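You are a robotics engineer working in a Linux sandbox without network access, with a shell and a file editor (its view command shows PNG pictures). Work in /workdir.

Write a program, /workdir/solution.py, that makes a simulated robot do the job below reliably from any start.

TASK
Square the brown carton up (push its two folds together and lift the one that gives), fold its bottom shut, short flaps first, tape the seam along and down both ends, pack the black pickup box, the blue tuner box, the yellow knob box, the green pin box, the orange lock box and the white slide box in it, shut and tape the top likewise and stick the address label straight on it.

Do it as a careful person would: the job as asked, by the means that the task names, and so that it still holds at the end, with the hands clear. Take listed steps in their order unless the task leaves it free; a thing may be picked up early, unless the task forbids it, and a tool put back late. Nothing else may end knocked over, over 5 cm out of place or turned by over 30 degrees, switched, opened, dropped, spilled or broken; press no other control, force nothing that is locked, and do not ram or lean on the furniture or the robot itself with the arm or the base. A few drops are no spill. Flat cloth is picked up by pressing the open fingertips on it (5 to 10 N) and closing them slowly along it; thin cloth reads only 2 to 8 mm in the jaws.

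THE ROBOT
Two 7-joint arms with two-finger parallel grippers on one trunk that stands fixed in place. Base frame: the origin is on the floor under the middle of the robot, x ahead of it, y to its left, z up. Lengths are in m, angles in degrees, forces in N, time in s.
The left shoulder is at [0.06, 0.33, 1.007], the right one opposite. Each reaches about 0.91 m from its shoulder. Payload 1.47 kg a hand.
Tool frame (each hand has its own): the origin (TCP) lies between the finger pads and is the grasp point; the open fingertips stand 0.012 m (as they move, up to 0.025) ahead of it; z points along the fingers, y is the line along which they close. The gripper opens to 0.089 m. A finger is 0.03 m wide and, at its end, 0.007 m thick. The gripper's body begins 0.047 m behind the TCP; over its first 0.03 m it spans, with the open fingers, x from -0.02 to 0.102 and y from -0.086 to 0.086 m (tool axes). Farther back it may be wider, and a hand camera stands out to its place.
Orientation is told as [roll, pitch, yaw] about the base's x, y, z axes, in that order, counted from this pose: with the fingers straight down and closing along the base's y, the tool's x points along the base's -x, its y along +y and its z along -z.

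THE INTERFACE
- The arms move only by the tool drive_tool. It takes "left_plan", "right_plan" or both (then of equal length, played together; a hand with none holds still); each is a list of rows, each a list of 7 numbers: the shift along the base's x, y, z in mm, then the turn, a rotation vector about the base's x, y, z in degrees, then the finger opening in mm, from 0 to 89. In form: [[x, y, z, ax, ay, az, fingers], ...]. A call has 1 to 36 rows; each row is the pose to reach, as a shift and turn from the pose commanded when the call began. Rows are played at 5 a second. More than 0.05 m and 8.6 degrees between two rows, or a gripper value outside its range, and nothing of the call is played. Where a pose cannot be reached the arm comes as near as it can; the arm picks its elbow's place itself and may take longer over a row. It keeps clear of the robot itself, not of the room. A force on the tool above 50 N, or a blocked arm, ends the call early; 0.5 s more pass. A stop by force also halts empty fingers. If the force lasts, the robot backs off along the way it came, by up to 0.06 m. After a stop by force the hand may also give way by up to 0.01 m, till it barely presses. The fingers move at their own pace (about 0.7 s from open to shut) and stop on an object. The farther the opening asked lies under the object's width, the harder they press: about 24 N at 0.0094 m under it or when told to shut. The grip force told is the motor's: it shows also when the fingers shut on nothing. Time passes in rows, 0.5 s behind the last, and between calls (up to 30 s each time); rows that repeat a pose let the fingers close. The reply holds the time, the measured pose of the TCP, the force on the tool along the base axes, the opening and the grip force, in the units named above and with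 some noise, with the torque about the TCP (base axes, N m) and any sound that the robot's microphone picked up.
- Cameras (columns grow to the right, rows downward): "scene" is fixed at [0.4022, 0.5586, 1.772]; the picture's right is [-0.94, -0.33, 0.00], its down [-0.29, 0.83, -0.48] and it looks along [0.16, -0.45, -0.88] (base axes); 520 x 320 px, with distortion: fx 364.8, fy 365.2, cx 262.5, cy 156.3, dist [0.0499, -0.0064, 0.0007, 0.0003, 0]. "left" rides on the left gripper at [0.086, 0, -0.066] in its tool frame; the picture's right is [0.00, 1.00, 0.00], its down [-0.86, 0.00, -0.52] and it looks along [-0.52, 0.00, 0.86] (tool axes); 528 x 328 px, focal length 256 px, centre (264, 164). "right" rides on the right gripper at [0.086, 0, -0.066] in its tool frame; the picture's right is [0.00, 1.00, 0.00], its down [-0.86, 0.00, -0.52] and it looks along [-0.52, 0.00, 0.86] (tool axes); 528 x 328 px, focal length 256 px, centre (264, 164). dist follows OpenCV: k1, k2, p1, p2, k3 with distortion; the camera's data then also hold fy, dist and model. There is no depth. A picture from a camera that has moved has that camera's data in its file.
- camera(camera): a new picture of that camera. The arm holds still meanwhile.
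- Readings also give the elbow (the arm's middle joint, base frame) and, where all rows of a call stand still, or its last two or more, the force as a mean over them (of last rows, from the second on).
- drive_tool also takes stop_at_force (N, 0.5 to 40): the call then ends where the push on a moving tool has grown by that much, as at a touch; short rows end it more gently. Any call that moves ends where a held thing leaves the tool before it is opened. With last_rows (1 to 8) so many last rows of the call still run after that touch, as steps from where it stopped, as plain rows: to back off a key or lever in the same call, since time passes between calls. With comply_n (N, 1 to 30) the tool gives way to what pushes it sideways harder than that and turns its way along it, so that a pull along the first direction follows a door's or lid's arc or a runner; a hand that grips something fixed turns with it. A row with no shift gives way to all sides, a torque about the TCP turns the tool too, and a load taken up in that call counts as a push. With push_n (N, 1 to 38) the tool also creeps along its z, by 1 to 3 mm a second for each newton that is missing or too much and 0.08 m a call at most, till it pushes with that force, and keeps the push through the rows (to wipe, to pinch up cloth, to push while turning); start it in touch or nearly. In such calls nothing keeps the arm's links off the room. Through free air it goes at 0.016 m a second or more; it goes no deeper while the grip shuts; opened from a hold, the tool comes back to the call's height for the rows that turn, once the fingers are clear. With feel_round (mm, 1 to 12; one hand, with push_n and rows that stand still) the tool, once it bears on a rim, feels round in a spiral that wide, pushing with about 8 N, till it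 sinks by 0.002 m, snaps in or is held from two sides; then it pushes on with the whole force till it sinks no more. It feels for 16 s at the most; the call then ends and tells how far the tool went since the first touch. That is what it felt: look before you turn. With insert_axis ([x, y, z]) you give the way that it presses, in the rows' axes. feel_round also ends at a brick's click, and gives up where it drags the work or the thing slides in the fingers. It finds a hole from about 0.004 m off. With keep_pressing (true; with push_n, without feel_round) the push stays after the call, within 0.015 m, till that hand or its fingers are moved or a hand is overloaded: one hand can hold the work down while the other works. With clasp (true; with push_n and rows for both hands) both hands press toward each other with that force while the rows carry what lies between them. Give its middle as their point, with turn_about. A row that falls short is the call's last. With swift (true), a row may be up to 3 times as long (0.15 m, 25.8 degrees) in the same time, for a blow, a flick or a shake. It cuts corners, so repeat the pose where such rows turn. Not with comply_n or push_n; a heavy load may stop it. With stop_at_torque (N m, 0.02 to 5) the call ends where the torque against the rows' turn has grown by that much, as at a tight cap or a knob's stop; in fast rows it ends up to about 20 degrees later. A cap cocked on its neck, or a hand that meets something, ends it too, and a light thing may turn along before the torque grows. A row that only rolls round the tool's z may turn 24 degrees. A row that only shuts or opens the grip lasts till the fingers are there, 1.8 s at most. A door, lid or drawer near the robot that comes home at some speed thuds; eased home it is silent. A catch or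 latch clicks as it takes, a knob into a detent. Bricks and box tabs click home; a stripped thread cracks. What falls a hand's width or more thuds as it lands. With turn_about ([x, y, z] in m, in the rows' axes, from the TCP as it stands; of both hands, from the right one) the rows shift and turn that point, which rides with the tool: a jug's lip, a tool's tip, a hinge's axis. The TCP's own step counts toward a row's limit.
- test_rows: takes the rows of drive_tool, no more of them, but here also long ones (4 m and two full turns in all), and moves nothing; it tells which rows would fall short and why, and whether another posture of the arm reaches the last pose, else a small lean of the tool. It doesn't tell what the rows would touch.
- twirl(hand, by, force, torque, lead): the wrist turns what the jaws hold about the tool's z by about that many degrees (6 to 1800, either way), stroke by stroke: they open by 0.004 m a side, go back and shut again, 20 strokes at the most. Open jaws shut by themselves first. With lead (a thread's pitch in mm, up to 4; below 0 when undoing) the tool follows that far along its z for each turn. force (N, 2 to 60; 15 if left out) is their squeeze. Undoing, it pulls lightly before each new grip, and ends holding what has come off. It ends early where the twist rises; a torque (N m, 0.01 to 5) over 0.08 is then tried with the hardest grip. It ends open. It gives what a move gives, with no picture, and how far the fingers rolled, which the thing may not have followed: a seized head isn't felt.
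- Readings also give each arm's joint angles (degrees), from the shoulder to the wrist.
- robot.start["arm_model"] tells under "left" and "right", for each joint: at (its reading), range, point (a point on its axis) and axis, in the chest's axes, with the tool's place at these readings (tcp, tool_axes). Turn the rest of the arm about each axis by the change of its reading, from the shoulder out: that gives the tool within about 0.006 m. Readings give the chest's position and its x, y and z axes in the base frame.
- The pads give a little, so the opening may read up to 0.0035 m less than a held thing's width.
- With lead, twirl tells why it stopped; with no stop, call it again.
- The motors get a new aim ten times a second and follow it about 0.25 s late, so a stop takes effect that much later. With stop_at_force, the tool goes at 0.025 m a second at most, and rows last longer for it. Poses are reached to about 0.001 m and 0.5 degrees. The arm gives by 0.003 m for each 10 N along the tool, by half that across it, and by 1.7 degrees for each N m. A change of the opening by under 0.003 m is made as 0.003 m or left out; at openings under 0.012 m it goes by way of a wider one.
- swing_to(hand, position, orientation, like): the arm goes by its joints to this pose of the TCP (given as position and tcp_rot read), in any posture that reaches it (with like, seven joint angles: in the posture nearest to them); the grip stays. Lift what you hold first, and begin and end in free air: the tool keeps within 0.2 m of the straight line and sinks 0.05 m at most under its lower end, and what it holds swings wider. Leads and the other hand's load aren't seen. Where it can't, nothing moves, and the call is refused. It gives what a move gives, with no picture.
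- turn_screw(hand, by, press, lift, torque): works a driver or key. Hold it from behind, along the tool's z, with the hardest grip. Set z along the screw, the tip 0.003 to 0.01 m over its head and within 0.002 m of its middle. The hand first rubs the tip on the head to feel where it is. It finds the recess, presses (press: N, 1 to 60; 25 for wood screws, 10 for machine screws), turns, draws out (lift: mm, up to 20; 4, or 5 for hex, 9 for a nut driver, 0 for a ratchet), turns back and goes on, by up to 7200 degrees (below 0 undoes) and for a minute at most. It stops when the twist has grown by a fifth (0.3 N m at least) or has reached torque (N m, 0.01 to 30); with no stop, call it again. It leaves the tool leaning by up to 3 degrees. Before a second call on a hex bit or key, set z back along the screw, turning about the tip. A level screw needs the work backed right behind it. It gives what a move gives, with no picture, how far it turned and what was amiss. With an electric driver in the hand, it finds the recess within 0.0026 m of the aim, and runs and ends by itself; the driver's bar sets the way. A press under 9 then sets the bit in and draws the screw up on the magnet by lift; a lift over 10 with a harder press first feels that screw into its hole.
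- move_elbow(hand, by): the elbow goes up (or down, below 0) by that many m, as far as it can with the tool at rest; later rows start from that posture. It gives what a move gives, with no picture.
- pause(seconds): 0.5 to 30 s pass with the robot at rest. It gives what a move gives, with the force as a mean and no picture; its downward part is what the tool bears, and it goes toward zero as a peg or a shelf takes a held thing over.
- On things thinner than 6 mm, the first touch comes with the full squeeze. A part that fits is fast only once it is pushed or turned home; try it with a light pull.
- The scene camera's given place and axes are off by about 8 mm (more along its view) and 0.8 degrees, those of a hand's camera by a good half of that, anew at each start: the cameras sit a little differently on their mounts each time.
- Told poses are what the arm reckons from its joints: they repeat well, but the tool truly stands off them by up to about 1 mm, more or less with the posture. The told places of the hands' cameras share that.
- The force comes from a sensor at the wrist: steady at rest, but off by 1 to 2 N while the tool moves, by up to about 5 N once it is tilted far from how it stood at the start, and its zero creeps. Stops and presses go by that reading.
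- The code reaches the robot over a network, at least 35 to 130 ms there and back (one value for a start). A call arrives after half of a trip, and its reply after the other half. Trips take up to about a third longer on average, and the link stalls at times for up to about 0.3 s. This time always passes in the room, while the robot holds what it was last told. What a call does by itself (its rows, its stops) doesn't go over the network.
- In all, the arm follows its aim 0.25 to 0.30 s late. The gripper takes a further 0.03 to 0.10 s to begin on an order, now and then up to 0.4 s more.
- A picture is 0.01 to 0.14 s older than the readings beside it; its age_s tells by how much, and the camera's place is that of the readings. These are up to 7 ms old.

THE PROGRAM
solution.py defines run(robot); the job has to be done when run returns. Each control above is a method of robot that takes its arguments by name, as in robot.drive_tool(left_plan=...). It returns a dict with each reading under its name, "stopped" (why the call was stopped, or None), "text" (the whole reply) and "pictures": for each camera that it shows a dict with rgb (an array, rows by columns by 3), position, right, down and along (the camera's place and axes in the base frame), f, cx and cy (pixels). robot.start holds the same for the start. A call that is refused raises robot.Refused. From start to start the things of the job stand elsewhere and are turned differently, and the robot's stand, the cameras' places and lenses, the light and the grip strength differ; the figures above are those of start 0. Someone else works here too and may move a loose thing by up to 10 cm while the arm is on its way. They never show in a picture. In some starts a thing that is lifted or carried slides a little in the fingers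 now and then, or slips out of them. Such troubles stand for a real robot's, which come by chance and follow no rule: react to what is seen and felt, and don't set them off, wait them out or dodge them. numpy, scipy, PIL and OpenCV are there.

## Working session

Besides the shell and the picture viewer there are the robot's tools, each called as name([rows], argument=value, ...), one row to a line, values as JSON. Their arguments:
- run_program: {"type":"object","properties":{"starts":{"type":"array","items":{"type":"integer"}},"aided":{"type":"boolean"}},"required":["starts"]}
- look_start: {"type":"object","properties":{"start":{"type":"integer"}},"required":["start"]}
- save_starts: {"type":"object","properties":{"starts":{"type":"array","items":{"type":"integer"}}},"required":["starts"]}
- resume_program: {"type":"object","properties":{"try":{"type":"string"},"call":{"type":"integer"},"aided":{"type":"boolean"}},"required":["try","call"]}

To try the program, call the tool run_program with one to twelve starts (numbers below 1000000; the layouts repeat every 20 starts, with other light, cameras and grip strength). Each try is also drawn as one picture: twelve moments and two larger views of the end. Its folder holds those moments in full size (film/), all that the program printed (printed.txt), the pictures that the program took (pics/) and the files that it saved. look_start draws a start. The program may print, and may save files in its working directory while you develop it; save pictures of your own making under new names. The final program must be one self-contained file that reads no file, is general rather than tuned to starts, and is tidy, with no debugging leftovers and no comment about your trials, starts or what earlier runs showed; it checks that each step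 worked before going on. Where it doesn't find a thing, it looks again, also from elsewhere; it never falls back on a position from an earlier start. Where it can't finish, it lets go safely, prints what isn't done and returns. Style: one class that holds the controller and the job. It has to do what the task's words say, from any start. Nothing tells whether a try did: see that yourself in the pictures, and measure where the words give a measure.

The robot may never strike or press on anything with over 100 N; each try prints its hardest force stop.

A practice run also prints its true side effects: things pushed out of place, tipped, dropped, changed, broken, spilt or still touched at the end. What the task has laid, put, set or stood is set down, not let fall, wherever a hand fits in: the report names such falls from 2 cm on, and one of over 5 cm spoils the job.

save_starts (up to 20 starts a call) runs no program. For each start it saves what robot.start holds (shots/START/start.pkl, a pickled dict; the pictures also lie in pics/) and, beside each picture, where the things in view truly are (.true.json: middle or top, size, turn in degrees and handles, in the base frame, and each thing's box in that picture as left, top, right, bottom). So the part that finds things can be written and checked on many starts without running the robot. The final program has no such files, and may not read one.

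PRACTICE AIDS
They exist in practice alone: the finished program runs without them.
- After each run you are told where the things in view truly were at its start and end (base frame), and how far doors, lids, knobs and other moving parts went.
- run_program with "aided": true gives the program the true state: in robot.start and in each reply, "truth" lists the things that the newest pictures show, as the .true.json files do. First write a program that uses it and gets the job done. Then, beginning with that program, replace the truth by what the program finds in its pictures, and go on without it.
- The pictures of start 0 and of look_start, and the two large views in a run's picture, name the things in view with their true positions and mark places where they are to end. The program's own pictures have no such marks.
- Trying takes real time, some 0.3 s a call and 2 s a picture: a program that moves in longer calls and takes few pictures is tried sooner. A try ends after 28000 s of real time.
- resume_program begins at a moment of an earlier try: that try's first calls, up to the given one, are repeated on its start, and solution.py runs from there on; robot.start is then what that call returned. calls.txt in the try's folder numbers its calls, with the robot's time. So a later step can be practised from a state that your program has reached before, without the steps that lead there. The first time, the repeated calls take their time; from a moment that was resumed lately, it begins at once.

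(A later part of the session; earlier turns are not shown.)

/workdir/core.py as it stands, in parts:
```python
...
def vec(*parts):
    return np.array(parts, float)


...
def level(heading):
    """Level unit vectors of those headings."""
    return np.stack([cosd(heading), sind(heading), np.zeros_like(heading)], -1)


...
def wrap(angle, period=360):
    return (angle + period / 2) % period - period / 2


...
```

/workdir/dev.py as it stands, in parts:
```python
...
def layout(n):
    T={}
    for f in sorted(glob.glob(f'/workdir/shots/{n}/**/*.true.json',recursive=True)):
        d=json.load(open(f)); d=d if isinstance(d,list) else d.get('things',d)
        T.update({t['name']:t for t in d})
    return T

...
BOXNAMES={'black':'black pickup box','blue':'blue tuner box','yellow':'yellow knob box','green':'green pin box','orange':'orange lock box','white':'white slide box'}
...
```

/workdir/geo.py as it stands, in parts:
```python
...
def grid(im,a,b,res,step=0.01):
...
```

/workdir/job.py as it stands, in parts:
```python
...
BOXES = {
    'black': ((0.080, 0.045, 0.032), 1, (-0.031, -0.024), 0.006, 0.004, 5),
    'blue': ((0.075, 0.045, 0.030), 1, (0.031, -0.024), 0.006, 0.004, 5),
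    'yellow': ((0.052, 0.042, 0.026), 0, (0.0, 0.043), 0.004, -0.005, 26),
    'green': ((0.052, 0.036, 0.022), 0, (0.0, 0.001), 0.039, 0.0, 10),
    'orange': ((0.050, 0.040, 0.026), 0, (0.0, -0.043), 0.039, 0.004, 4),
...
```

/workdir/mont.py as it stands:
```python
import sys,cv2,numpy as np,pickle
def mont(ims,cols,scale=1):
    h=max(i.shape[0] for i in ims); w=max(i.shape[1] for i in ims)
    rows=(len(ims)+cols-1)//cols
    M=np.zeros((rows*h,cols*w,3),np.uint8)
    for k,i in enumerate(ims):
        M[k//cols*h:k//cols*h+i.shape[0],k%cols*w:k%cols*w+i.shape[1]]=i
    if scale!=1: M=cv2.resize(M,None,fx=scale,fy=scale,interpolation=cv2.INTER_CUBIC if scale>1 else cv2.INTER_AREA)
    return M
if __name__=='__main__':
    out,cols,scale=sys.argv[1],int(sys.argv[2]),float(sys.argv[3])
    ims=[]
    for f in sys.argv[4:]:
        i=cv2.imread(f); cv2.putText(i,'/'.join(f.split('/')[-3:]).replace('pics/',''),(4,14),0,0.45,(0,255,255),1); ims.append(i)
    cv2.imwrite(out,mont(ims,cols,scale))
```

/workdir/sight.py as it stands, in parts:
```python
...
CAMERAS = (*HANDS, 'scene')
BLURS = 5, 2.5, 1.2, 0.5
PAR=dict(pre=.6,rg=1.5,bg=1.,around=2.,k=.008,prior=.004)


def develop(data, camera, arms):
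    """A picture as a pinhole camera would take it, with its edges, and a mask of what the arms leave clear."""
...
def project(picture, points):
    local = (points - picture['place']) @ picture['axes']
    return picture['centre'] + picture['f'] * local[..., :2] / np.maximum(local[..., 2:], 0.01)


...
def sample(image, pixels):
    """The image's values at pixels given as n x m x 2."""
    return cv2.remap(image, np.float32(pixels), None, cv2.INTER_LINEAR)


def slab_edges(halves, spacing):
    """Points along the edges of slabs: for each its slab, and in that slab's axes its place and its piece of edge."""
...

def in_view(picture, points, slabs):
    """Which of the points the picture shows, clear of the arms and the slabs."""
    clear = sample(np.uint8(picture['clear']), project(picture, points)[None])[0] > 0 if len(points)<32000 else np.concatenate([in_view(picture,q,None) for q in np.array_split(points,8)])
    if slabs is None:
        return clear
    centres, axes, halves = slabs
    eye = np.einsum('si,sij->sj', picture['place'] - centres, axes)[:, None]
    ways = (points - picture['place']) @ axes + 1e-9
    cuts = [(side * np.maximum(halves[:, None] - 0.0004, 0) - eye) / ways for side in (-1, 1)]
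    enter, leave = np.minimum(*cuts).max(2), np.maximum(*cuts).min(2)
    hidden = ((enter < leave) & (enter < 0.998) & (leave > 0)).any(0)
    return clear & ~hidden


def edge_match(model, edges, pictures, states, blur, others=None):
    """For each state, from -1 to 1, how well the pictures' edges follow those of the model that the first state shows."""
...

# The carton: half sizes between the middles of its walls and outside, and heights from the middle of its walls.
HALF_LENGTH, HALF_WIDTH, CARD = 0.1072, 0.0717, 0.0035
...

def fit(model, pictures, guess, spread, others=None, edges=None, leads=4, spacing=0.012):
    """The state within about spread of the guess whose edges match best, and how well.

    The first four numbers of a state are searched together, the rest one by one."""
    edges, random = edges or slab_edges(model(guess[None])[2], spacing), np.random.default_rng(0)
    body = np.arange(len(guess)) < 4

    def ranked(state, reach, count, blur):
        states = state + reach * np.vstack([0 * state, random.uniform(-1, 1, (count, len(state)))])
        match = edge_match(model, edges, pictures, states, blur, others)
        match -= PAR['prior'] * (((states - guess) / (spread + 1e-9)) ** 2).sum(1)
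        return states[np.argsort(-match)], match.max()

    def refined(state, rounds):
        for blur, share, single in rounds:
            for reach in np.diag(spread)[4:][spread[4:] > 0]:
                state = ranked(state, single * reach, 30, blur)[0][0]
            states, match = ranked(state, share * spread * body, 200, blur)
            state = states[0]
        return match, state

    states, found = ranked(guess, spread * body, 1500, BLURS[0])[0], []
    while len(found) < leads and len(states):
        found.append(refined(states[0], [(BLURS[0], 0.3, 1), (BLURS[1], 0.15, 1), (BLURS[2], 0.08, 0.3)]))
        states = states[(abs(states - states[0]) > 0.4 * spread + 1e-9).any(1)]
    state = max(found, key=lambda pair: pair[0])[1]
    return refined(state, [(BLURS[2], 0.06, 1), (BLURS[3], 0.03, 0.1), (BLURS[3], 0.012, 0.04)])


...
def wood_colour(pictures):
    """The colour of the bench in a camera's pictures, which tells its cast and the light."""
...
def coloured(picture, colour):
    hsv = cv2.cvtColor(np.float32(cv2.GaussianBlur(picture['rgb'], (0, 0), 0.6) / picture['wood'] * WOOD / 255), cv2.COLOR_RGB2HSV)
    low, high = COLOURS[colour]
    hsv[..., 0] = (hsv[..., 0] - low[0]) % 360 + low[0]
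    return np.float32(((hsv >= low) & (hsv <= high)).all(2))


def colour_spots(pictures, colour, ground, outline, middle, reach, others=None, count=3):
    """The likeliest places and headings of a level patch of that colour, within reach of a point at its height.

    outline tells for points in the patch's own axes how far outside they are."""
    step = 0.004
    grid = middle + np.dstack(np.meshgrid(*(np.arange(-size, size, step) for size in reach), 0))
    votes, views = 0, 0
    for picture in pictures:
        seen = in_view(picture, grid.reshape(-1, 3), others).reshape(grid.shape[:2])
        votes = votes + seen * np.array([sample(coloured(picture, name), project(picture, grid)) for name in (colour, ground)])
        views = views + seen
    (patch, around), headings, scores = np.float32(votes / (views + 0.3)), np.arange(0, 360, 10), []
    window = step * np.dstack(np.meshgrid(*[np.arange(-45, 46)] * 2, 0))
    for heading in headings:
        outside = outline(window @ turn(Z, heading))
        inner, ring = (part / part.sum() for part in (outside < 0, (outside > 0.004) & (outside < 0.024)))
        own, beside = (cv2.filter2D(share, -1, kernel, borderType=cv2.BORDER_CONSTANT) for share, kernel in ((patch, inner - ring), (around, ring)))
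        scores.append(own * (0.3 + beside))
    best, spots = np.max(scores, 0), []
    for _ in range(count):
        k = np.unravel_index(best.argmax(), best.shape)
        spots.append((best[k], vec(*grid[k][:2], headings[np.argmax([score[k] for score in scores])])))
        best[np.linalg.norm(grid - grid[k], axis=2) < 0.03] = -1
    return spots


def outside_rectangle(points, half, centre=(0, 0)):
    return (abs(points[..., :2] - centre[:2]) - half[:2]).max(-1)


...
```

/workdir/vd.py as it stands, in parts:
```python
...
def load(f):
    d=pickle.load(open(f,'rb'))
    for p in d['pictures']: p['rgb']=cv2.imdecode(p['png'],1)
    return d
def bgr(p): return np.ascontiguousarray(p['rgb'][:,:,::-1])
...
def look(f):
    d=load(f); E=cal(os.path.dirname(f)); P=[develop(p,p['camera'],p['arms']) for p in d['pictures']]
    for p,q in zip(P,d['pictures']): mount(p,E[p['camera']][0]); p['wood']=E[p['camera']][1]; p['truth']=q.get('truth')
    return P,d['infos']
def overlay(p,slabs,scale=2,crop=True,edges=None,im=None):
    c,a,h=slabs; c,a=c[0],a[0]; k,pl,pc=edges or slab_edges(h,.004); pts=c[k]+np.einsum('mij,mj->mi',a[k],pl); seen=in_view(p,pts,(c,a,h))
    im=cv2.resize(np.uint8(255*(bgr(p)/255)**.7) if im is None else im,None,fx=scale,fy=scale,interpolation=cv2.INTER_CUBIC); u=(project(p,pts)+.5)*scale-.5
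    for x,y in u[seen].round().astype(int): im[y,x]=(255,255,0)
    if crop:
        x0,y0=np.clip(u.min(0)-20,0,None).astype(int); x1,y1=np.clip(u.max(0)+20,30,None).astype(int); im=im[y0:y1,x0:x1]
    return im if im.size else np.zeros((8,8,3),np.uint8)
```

```bash
cd /workdir && cat > t_gun.py <<'E'
from vd import *; import functools
np.set_printoptions(linewidth=200,suppress=True)
from scipy.optimize import minimize
def ring(c,r,n):
    a=np.arange(n)*360/n; return np.zeros(n,int),vec(*c)+r*level(a),2*np.pi*r/n*level(a+90)
data=[]
for f in ('068_start0/look007','068_start0/look008','068_start0/look040','068_start0/look041','065_start3/look007','065_start3/look008','068_start0/look001','065_start3/look001','068_start11/look001'):
    P,I=look(f'runs/{f}.pkl'); i=[i for i in I if i['kind']=='gun'][0]; data.append(([p for p in P if p['camera']!='scene'],np.r_[i['true'][0][:2],i['true'][1],i['true'][0][2]]))
tiny=functools.partial(rigid_slabs,[0*Z],[vec(1e-4,1e-4,1e-4)])
def sc(model,edges,blur): return np.mean([edge_match(model,edges,P,s[None],blur)[0] for P,s in data])
for name,v in (('hub',(38,7,27,36)),('roll',(38,7,27,52)),('knob',(38,7,31,14)),('roller',(140,-49,27,12))):
    v=vec(*v)
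    for blur in (2.5,1.2,.5): r=minimize(lambda v:-sc(tiny,ring(v[:3]/1000,v[3]/1000,40),blur),v,method='Nelder-Mead',options=dict(initial_simplex=np.vstack([v,v+np.eye(4)*blur]),xatol=.1,fatol=1e-3)); v=r.x
    print(name,v.round(1),round(r.fun,2))
v=vec(-82,-19,0,64,10,16)
def f(v,blur): return -sc(functools.partial(rigid_slabs,[v[:3]/1000],[v[3:]/1000]),slab_edges([v[3:]/1000],.008),blur)
for blur in (2.5,1.2,.5): r=minimize(f,v,(blur,),method='Nelder-Mead',options=dict(initial_simplex=np.vstack([v,v+np.eye(6)*blur]),xatol=.1,fatol=1e-3)); v=r.x
print('handle',v.round(1),round(r.fun,2))
from job import BOXES
for k in range(15,38):
    P,I=look(f'runs/068_start0/look{k:03}.pkl'); i=I[0]; t=i['true']
    if t[0][1]<-.05 and t[0][0]<.6 and len(P)==1 and 0: continue
    m,s=fit(functools.partial(rigid_slabs,[0*Z],[t[2]]),P,np.r_[t[0][:2]+.004,t[1]+5,t[0][2]],vec(.012,.012,20,0),leads=2,spacing=.006)
    print(k,i['name'],len(P),f"{m:.2f}",(1000*(s[:2]-t[0][:2])).round(1),round(s[2]-t[1],1),end='; ')
E
OMP_NUM_THREADS=1 python t_gun.py
```

```text
hub [36.1  9.4 26.3 37.1] -0.69
roll [36.5  9.1 25.4 53.8] -0.67
knob [36.1  9.3 30.4 13.7] -0.26
roller [141.  -50.5  26.8  11.5] -0.27
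handle [-87.5 -17.6   1.9  64.7  10.3  13.2] -0.59
15 black 3 0.41 [-1.4 -1.6] -0.5; 16 black 2 0.52 [-0.7 -4.8] 0.6; 17 black 2 0.59 [-0.5 -1. ] 0.1; 18 black 1 0.47 [ 2.7 -6.1] 0.6; 19 blue 3 0.43 [-0.9  0.7] 1.0; 20 blue 2 0.53 [ 0.3 -0.5] 0.4; 21 blue 2 0.63 [0.  0.3] 0.2; 22 blue 1 0.55 [-1.3  1.5] -0.6; 23 yellow 3 0.42 [-1.1 -0.2] 0.9; 24 yellow 2 0.44 [-1.6 -0. ] 0.1; 25 yellow 1 0.61 [-2.  -0.8] 1.1; 26 green 3 0.41 [0.3 1.6] 0.5; 27 green 2 0.58 [-0.6 -0.8] 0.9; 28 green 2 0.56 [ 0.7 -0.4] -0.4; 29 green 1 0.51 [6.1 2.5] 0.3; 30 orange 3 0.45 [-1.2 -0.1] 1.0; 31 orange 2 0.48 [-0.7 -1.1] -1.2; 32 orange 2 0.58 [ 0.9 -0.4] 0.5; 33 orange 1 0.45 [-0.7 -0.4] 1.4; 34 white 3 0.54 [-0.8 -0.2] 0.8; 35 white 2 0.69 [ 0.3 -0.5] 0.7; 36 white 2 0.61 [ 0.8 -0.9] 0.1; 37 white 1 0.58 [-0.5 -0.9] -0.2; 
```

```bash
cd /workdir
python - <<'E'
s=open('sight.py').read()
a=s.index("def in_view("); b=s.index("# The carton: half sizes")
s=s[:a]+'''def hidden(picture, points, slabs):
    """Which of the points lie behind one of the slabs."""
    centres, axes, halves = slabs
    eye = np.einsum('si,sij->sj', picture['place'] - centres, axes)[:, None]
    ways = (points - picture['place']) @ axes + 1e-9
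    cuts = [(side * np.maximum(halves[:, None] - 0.0004, 0) - eye) / ways for side in (-1, 1)]
    enter, leave = np.minimum(*cuts).max(2), np.maximum(*cuts).min(2)
    return ((enter < leave) & (enter < 0.998) & (leave > 0)).any(0)


def in_view(picture, points, slabs):
    """Which of the points (n x m x 3) the picture shows, clear of the arms and the slabs."""
    clear = sample(np.uint8(picture['clear']), project(picture, points)) > 0
    return clear & ~hidden(picture, points.reshape(-1, 3), slabs).reshape(clear.shape)


def edge_match(model, edges, pictures, states, blur, others):
    """For each state, how much of the pictures' edges lies along the model's, as a share of what the first state shows."""
    centres, axes, halves = model(states)
    slab, places, pieces = edges
    points, steps = (np.concatenate([part[slab == k] @ axes[:, k].transpose(0, 2, 1) for k in range(len(halves))], 1)
                     for part in (places, pieces))
    points += centres[:, slab]
    slabs = [np.concatenate(pair) for pair in zip((centres[0], axes[0], halves), others)]
    total, length = np.zeros(len(states)), 50
    for picture in pictures:
        seen = ~hidden(picture, points[0], slabs)
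        if seen.any():
            pixels = project(picture, points[:, seen])
            run = (project(picture, points[:, seen] + steps[:, seen]) - pixels) @ [1, 1j]
            field = sample(picture['edges'][blur], pixels) @ [1, -1j]
            total -= (field * run ** 2 / (abs(run) + 1e-6)).real.sum(1)
            length += abs(run[0]) @ sample(np.uint8(picture['clear']), pixels[:1])[0]
    return total / length


'''+s[b:]
a=s.index("def fit("); b=s.index("WOOD =")
s=s[:a]+'''def fit(model, pictures, guess, spread, others=NO_SLABS, edges=None, draws=1, leads=4):
    """How well the model's edges match at best within about spread of the guess, and in which state.

    The first four numbers of a state are searched together, the rest one by one."""
    halves, random, body = model(guess[None])[2], np.random.default_rng(0), np.arange(len(guess)) < 4
    edges = edges or slab_edges(halves, halves.max() / 7)
    near = np.where(body, spread / draws ** (1 / 3), spread)

    def ranked(state, reach, count, blur):
        states = state + reach * np.vstack([0 * state, random.uniform(-1, 1, (count, len(state)))])
        match = np.concatenate([edge_match(model, edges, pictures, np.vstack([state, part]), blur, others)[1:]
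                                for part in np.array_split(states, 1 + count // 1000)])
        match -= PAR['prior'] * (((states - guess) / (spread + 1e-9)) ** 2).sum(1)
        return states[np.argsort(-match)]

    def refined(state, rounds):
        for blur, share, single in rounds:
            for reach in np.diag(spread)[~body & (spread > 0)]:
                state = ranked(state, single * reach, 30, blur)[0]
            state = ranked(state, share * near * body, 200, blur)[0]
        return state

    states, found = ranked(guess, spread * body, 1500 * draws, BLURS[0]), []
    while len(found) < leads and len(states):
        found.append(refined(states[0], [(BLURS[0], 0.3, 1), (BLURS[1], 0.15, 1), (BLURS[2], 0.08, 0.3)]))
        states = states[(abs(states - states[0]) > 0.4 * near + 1e-9).any(1)]
    state = max(found, key=lambda state: edge_match(model, edges, pictures, state[None], BLURS[2], others)[0])
    state = refined(state, [(BLURS[2], 0.06, 1), (BLURS[3], 0.03, 0.1), (BLURS[3], 0.012, 0.04)])
    return edge_match(model, edges, pictures, state[None], BLURS[3], others)[0], state


'''+s[b:]
s=s.replace("BLURS = 5, 2.5, 1.2, 0.5\n","BLURS = 5, 2.5, 1.2, 0.5\nNO_SLABS = np.zeros((0, 3)), np.zeros((0, 3, 3)), np.zeros((0, 3))\n")
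s=s.replace("reach, others=None, count=3):","reach, others, count):").replace("in_view(picture, grid.reshape(-1, 3), others).reshape(grid.shape[:2])","in_view(picture, grid, others)")
open('sight.py','w').write(s)
s=open('vd.py').read()
s=s.replace("seen=in_view(p,pts,(c,a,h))","seen=in_view(p,pts[None],(c,a,h))[0]")
open('vd.py','w').write(s)
E
cat > t_flat.py <<'E'
from vd import *; import functools,time,json
from dev import layout,BOXNAMES
from multiprocessing import Pool
np.set_printoptions(linewidth=200,suppress=True)
def ring(c,r,n):
    a=np.arange(n)*360/n; return np.zeros(n,int),vec(*c)+r*level(a),2*np.pi*r/n*level(a+90)
H=vec(.0647,.0103,.0135); gun=functools.partial(rigid_slabs,[vec(-.0875,-.018,.002)],[H])
k,pl,pc=[np.concatenate(x) for x in zip(ring((.0363,.0087,.026),.037,30),ring((.0363,.0087,.0255),.0538,40),ring((.1407,-.051,.027),.0115,10))]
E=[np.concatenate(x) for x in zip(slab_edges([H],.008),(k,pl-vec(-.0875,-.018,.002),pc))]
def outline(p): return np.minimum(np.linalg.norm(p[...,:2]-[.0363,.0087],axis=-1)-.037,outside_rectangle(p,H,vec(-.0875,-.018)))
def one(n):
    st=pickle.load(open(f'shots/{n}/start.pkl','rb')); T=layout(n); L=vec(*T['address label']['centre'])
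    p=develop(st['pictures']['scene'],'scene',[]); p['wood']=wood_colour([p]); P=[p]
    R=[(sc,*fit(gun,P,np.r_[s,.879],vec(.015,.015,12,0),edges=E,leads=2)) for sc,s in colour_spots(P,'red','wood',outline,vec(.6,-.4,.902),(.3,.4),NO_SLABS,3)]
    sc,m,g=max(R,key=lambda r:r[0]*r[1])
    t=T['brown carton']; true=vec(*(vec(*t['centre'])+.07*level(t['yaw']))[:2],t['yaw'],2,0,0,0,0); t0=time.time()
    m2,s=fit(functools.partial(carton_slabs,True,False),P,vec(L[0]-.17,L[1]-.19,-72,2,0,0,0,0),vec(.1,.1,30,0,0,0,0,0),draws=12,leads=6)
    e=(s-true); 
    # carry the scene camera's error at the carton over to the gun
    g[:2]-=e[:2]*(abs(e[:2]).max()<.03)
    return n,g,f"{n} gun {sc:.2f} {m:.2f} {(1000*(g[:2]-L[:2])).round()} {wrap(g[2]):.0f} | carton {m2:.2f} rel {(1000*(true[:2]-L[:2])).round()} {true[2]} err {(1000*e[:2]).round()} {e[2]:.1f} {time.time()-t0:.0f}s"
if __name__=='__main__':
    with Pool(2) as p: R=p.map(one,range(20))
    for r in R: print(r[2])
    pickle.dump({n:g for n,g,_ in R},open('guns.pkl','wb'))
    for k in (1,2,3,4,5,6,7):
        d=load(f'runs/068_start0/look{k:03}.pkl'); print(k,[p['truth']['red tape gun']['centre'] for p in d['pictures'] if 'red tape gun' in p['truth']][:1],end=' ')
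E
OMP_NUM_THREADS=1 python t_flat.py
```

```text
0 gun 0.41 0.57 [-129. -444.] 11 | carton 0.43 rel [-170. -181.] -62.0 err [-5. -1.] -0.1 2s
1 gun 0.34 0.46 [ -58. -390.] -128 | carton 0.53 rel [-145. -176.] -55.0 err [ 8. -8.] -0.1 2s
2 gun 0.34 0.44 [ -74. -426.] -123 | carton 0.52 rel [-165. -169.] -90.0 err [-4.  2.] 0.1 2s
3 gun 0.27 0.24 [ -13. -408.] -142 | carton 0.45 rel [-177. -209.] -73.0 err [-4. -3.] -0.3 2s
4 gun 0.00 0.01 [-302. -692.] -13 | carton 0.36 rel [-181. -173.] -70.0 err [1. 8.] 0.5 2s
5 gun 0.27 0.46 [-117. -425.] 7 | carton 0.47 rel [-161. -189.] -87.0 err [-10.  10.] 0.9 2s
6 gun 0.40 0.42 [ -87. -418.] -98 | carton 0.51 rel [-147. -194.] -74.0 err [-5. -2.] -0.4 2s
7 gun 0.28 0.14 [-216. -377.] -80 | carton 0.45 rel [-221. -200.] -87.0 err [ -6. -10.] -0.6 2s
8 gun 0.29 0.54 [-111. -464.] 0 | carton 0.50 rel [-194. -190.] -90.0 err [  5. -24.] 1.2 2s
9 gun 0.40 0.58 [ -81. -406.] 12 | carton 0.47 rel [-202. -167.] -90.0 err [-14.  12.] -0.5 2s
10 gun 0.20 0.27 [-120. -471.] -2 | carton 0.43 rel [-165. -169.] -90.0 err [ 10. -24.] -0.4 2s
11 gun 0.35 0.55 [ -91. -454.] -5 | carton 0.46 rel [-141. -213.] -73.0 err [-25. -27.] -0.8 2s
12 gun 0.30 0.35 [-110. -477.] -5 | carton 0.41 rel [-165. -205.] -81.0 err [5. 3.] 1.0 2s
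13 gun 0.18 0.12 [ -37. -422.] 148 | carton 0.34 rel [-180. -186.] -86.0 err [ 8. 13.] 1.1 2s
14 gun 0.36 0.37 [ -79. -427.] -99 | carton 0.54 rel [-143. -195.] -79.0 err [ 6. -4.] -1.5 2s
15 gun 0.34 0.49 [ -88. -442.] -131 | carton 0.54 rel [-160. -184.] -83.0 err [-3. 24.] 0.6 2s
16 gun 0.27 0.27 [ -42. -420.] 141 | carton 0.42 rel [-196. -142.] -88.0 err [-4.  4.] 1.3 2s
17 gun 0.13 0.07 [ -30. -412.] 146 | carton 0.33 rel [-193. -124.] -75.0 err [26. 10.] 1.0 2s
18 gun 0.27 0.23 [ -49. -431.] -154 | carton 0.49 rel [-165. -169.] -90.0 err [ 12. -11.] 1.2 2s
19 gun 0.00 0.06 [-314. -796.] -11 | carton 0.36 rel [-162. -159.] -68.0 err [  2. -16.] 0.7 2s
1 [[0.598, -0.415, 0.879]] 2 [] 3 [] 4 [] 5 [] 6 [] 7 [[0.598, -0.423, 0.879]] 
```

```bash
cd /workdir && python - <<'E'
from vd import *
ims=[]
for n in range(20):
    st=pickle.load(open(f'shots/{n}/start.pkl','rb')); p=develop(st['pictures']['scene'],'scene',[]); p['wood']=wood_colour([p]); i=bgr(p); i[coloured(p,'red')>0]=(255,0,255)
    ims.append(i[:110,170:470])
cv2.imwrite('v/m.png',mont(ims,4,1.3))
E
```

```text
(no output)
```

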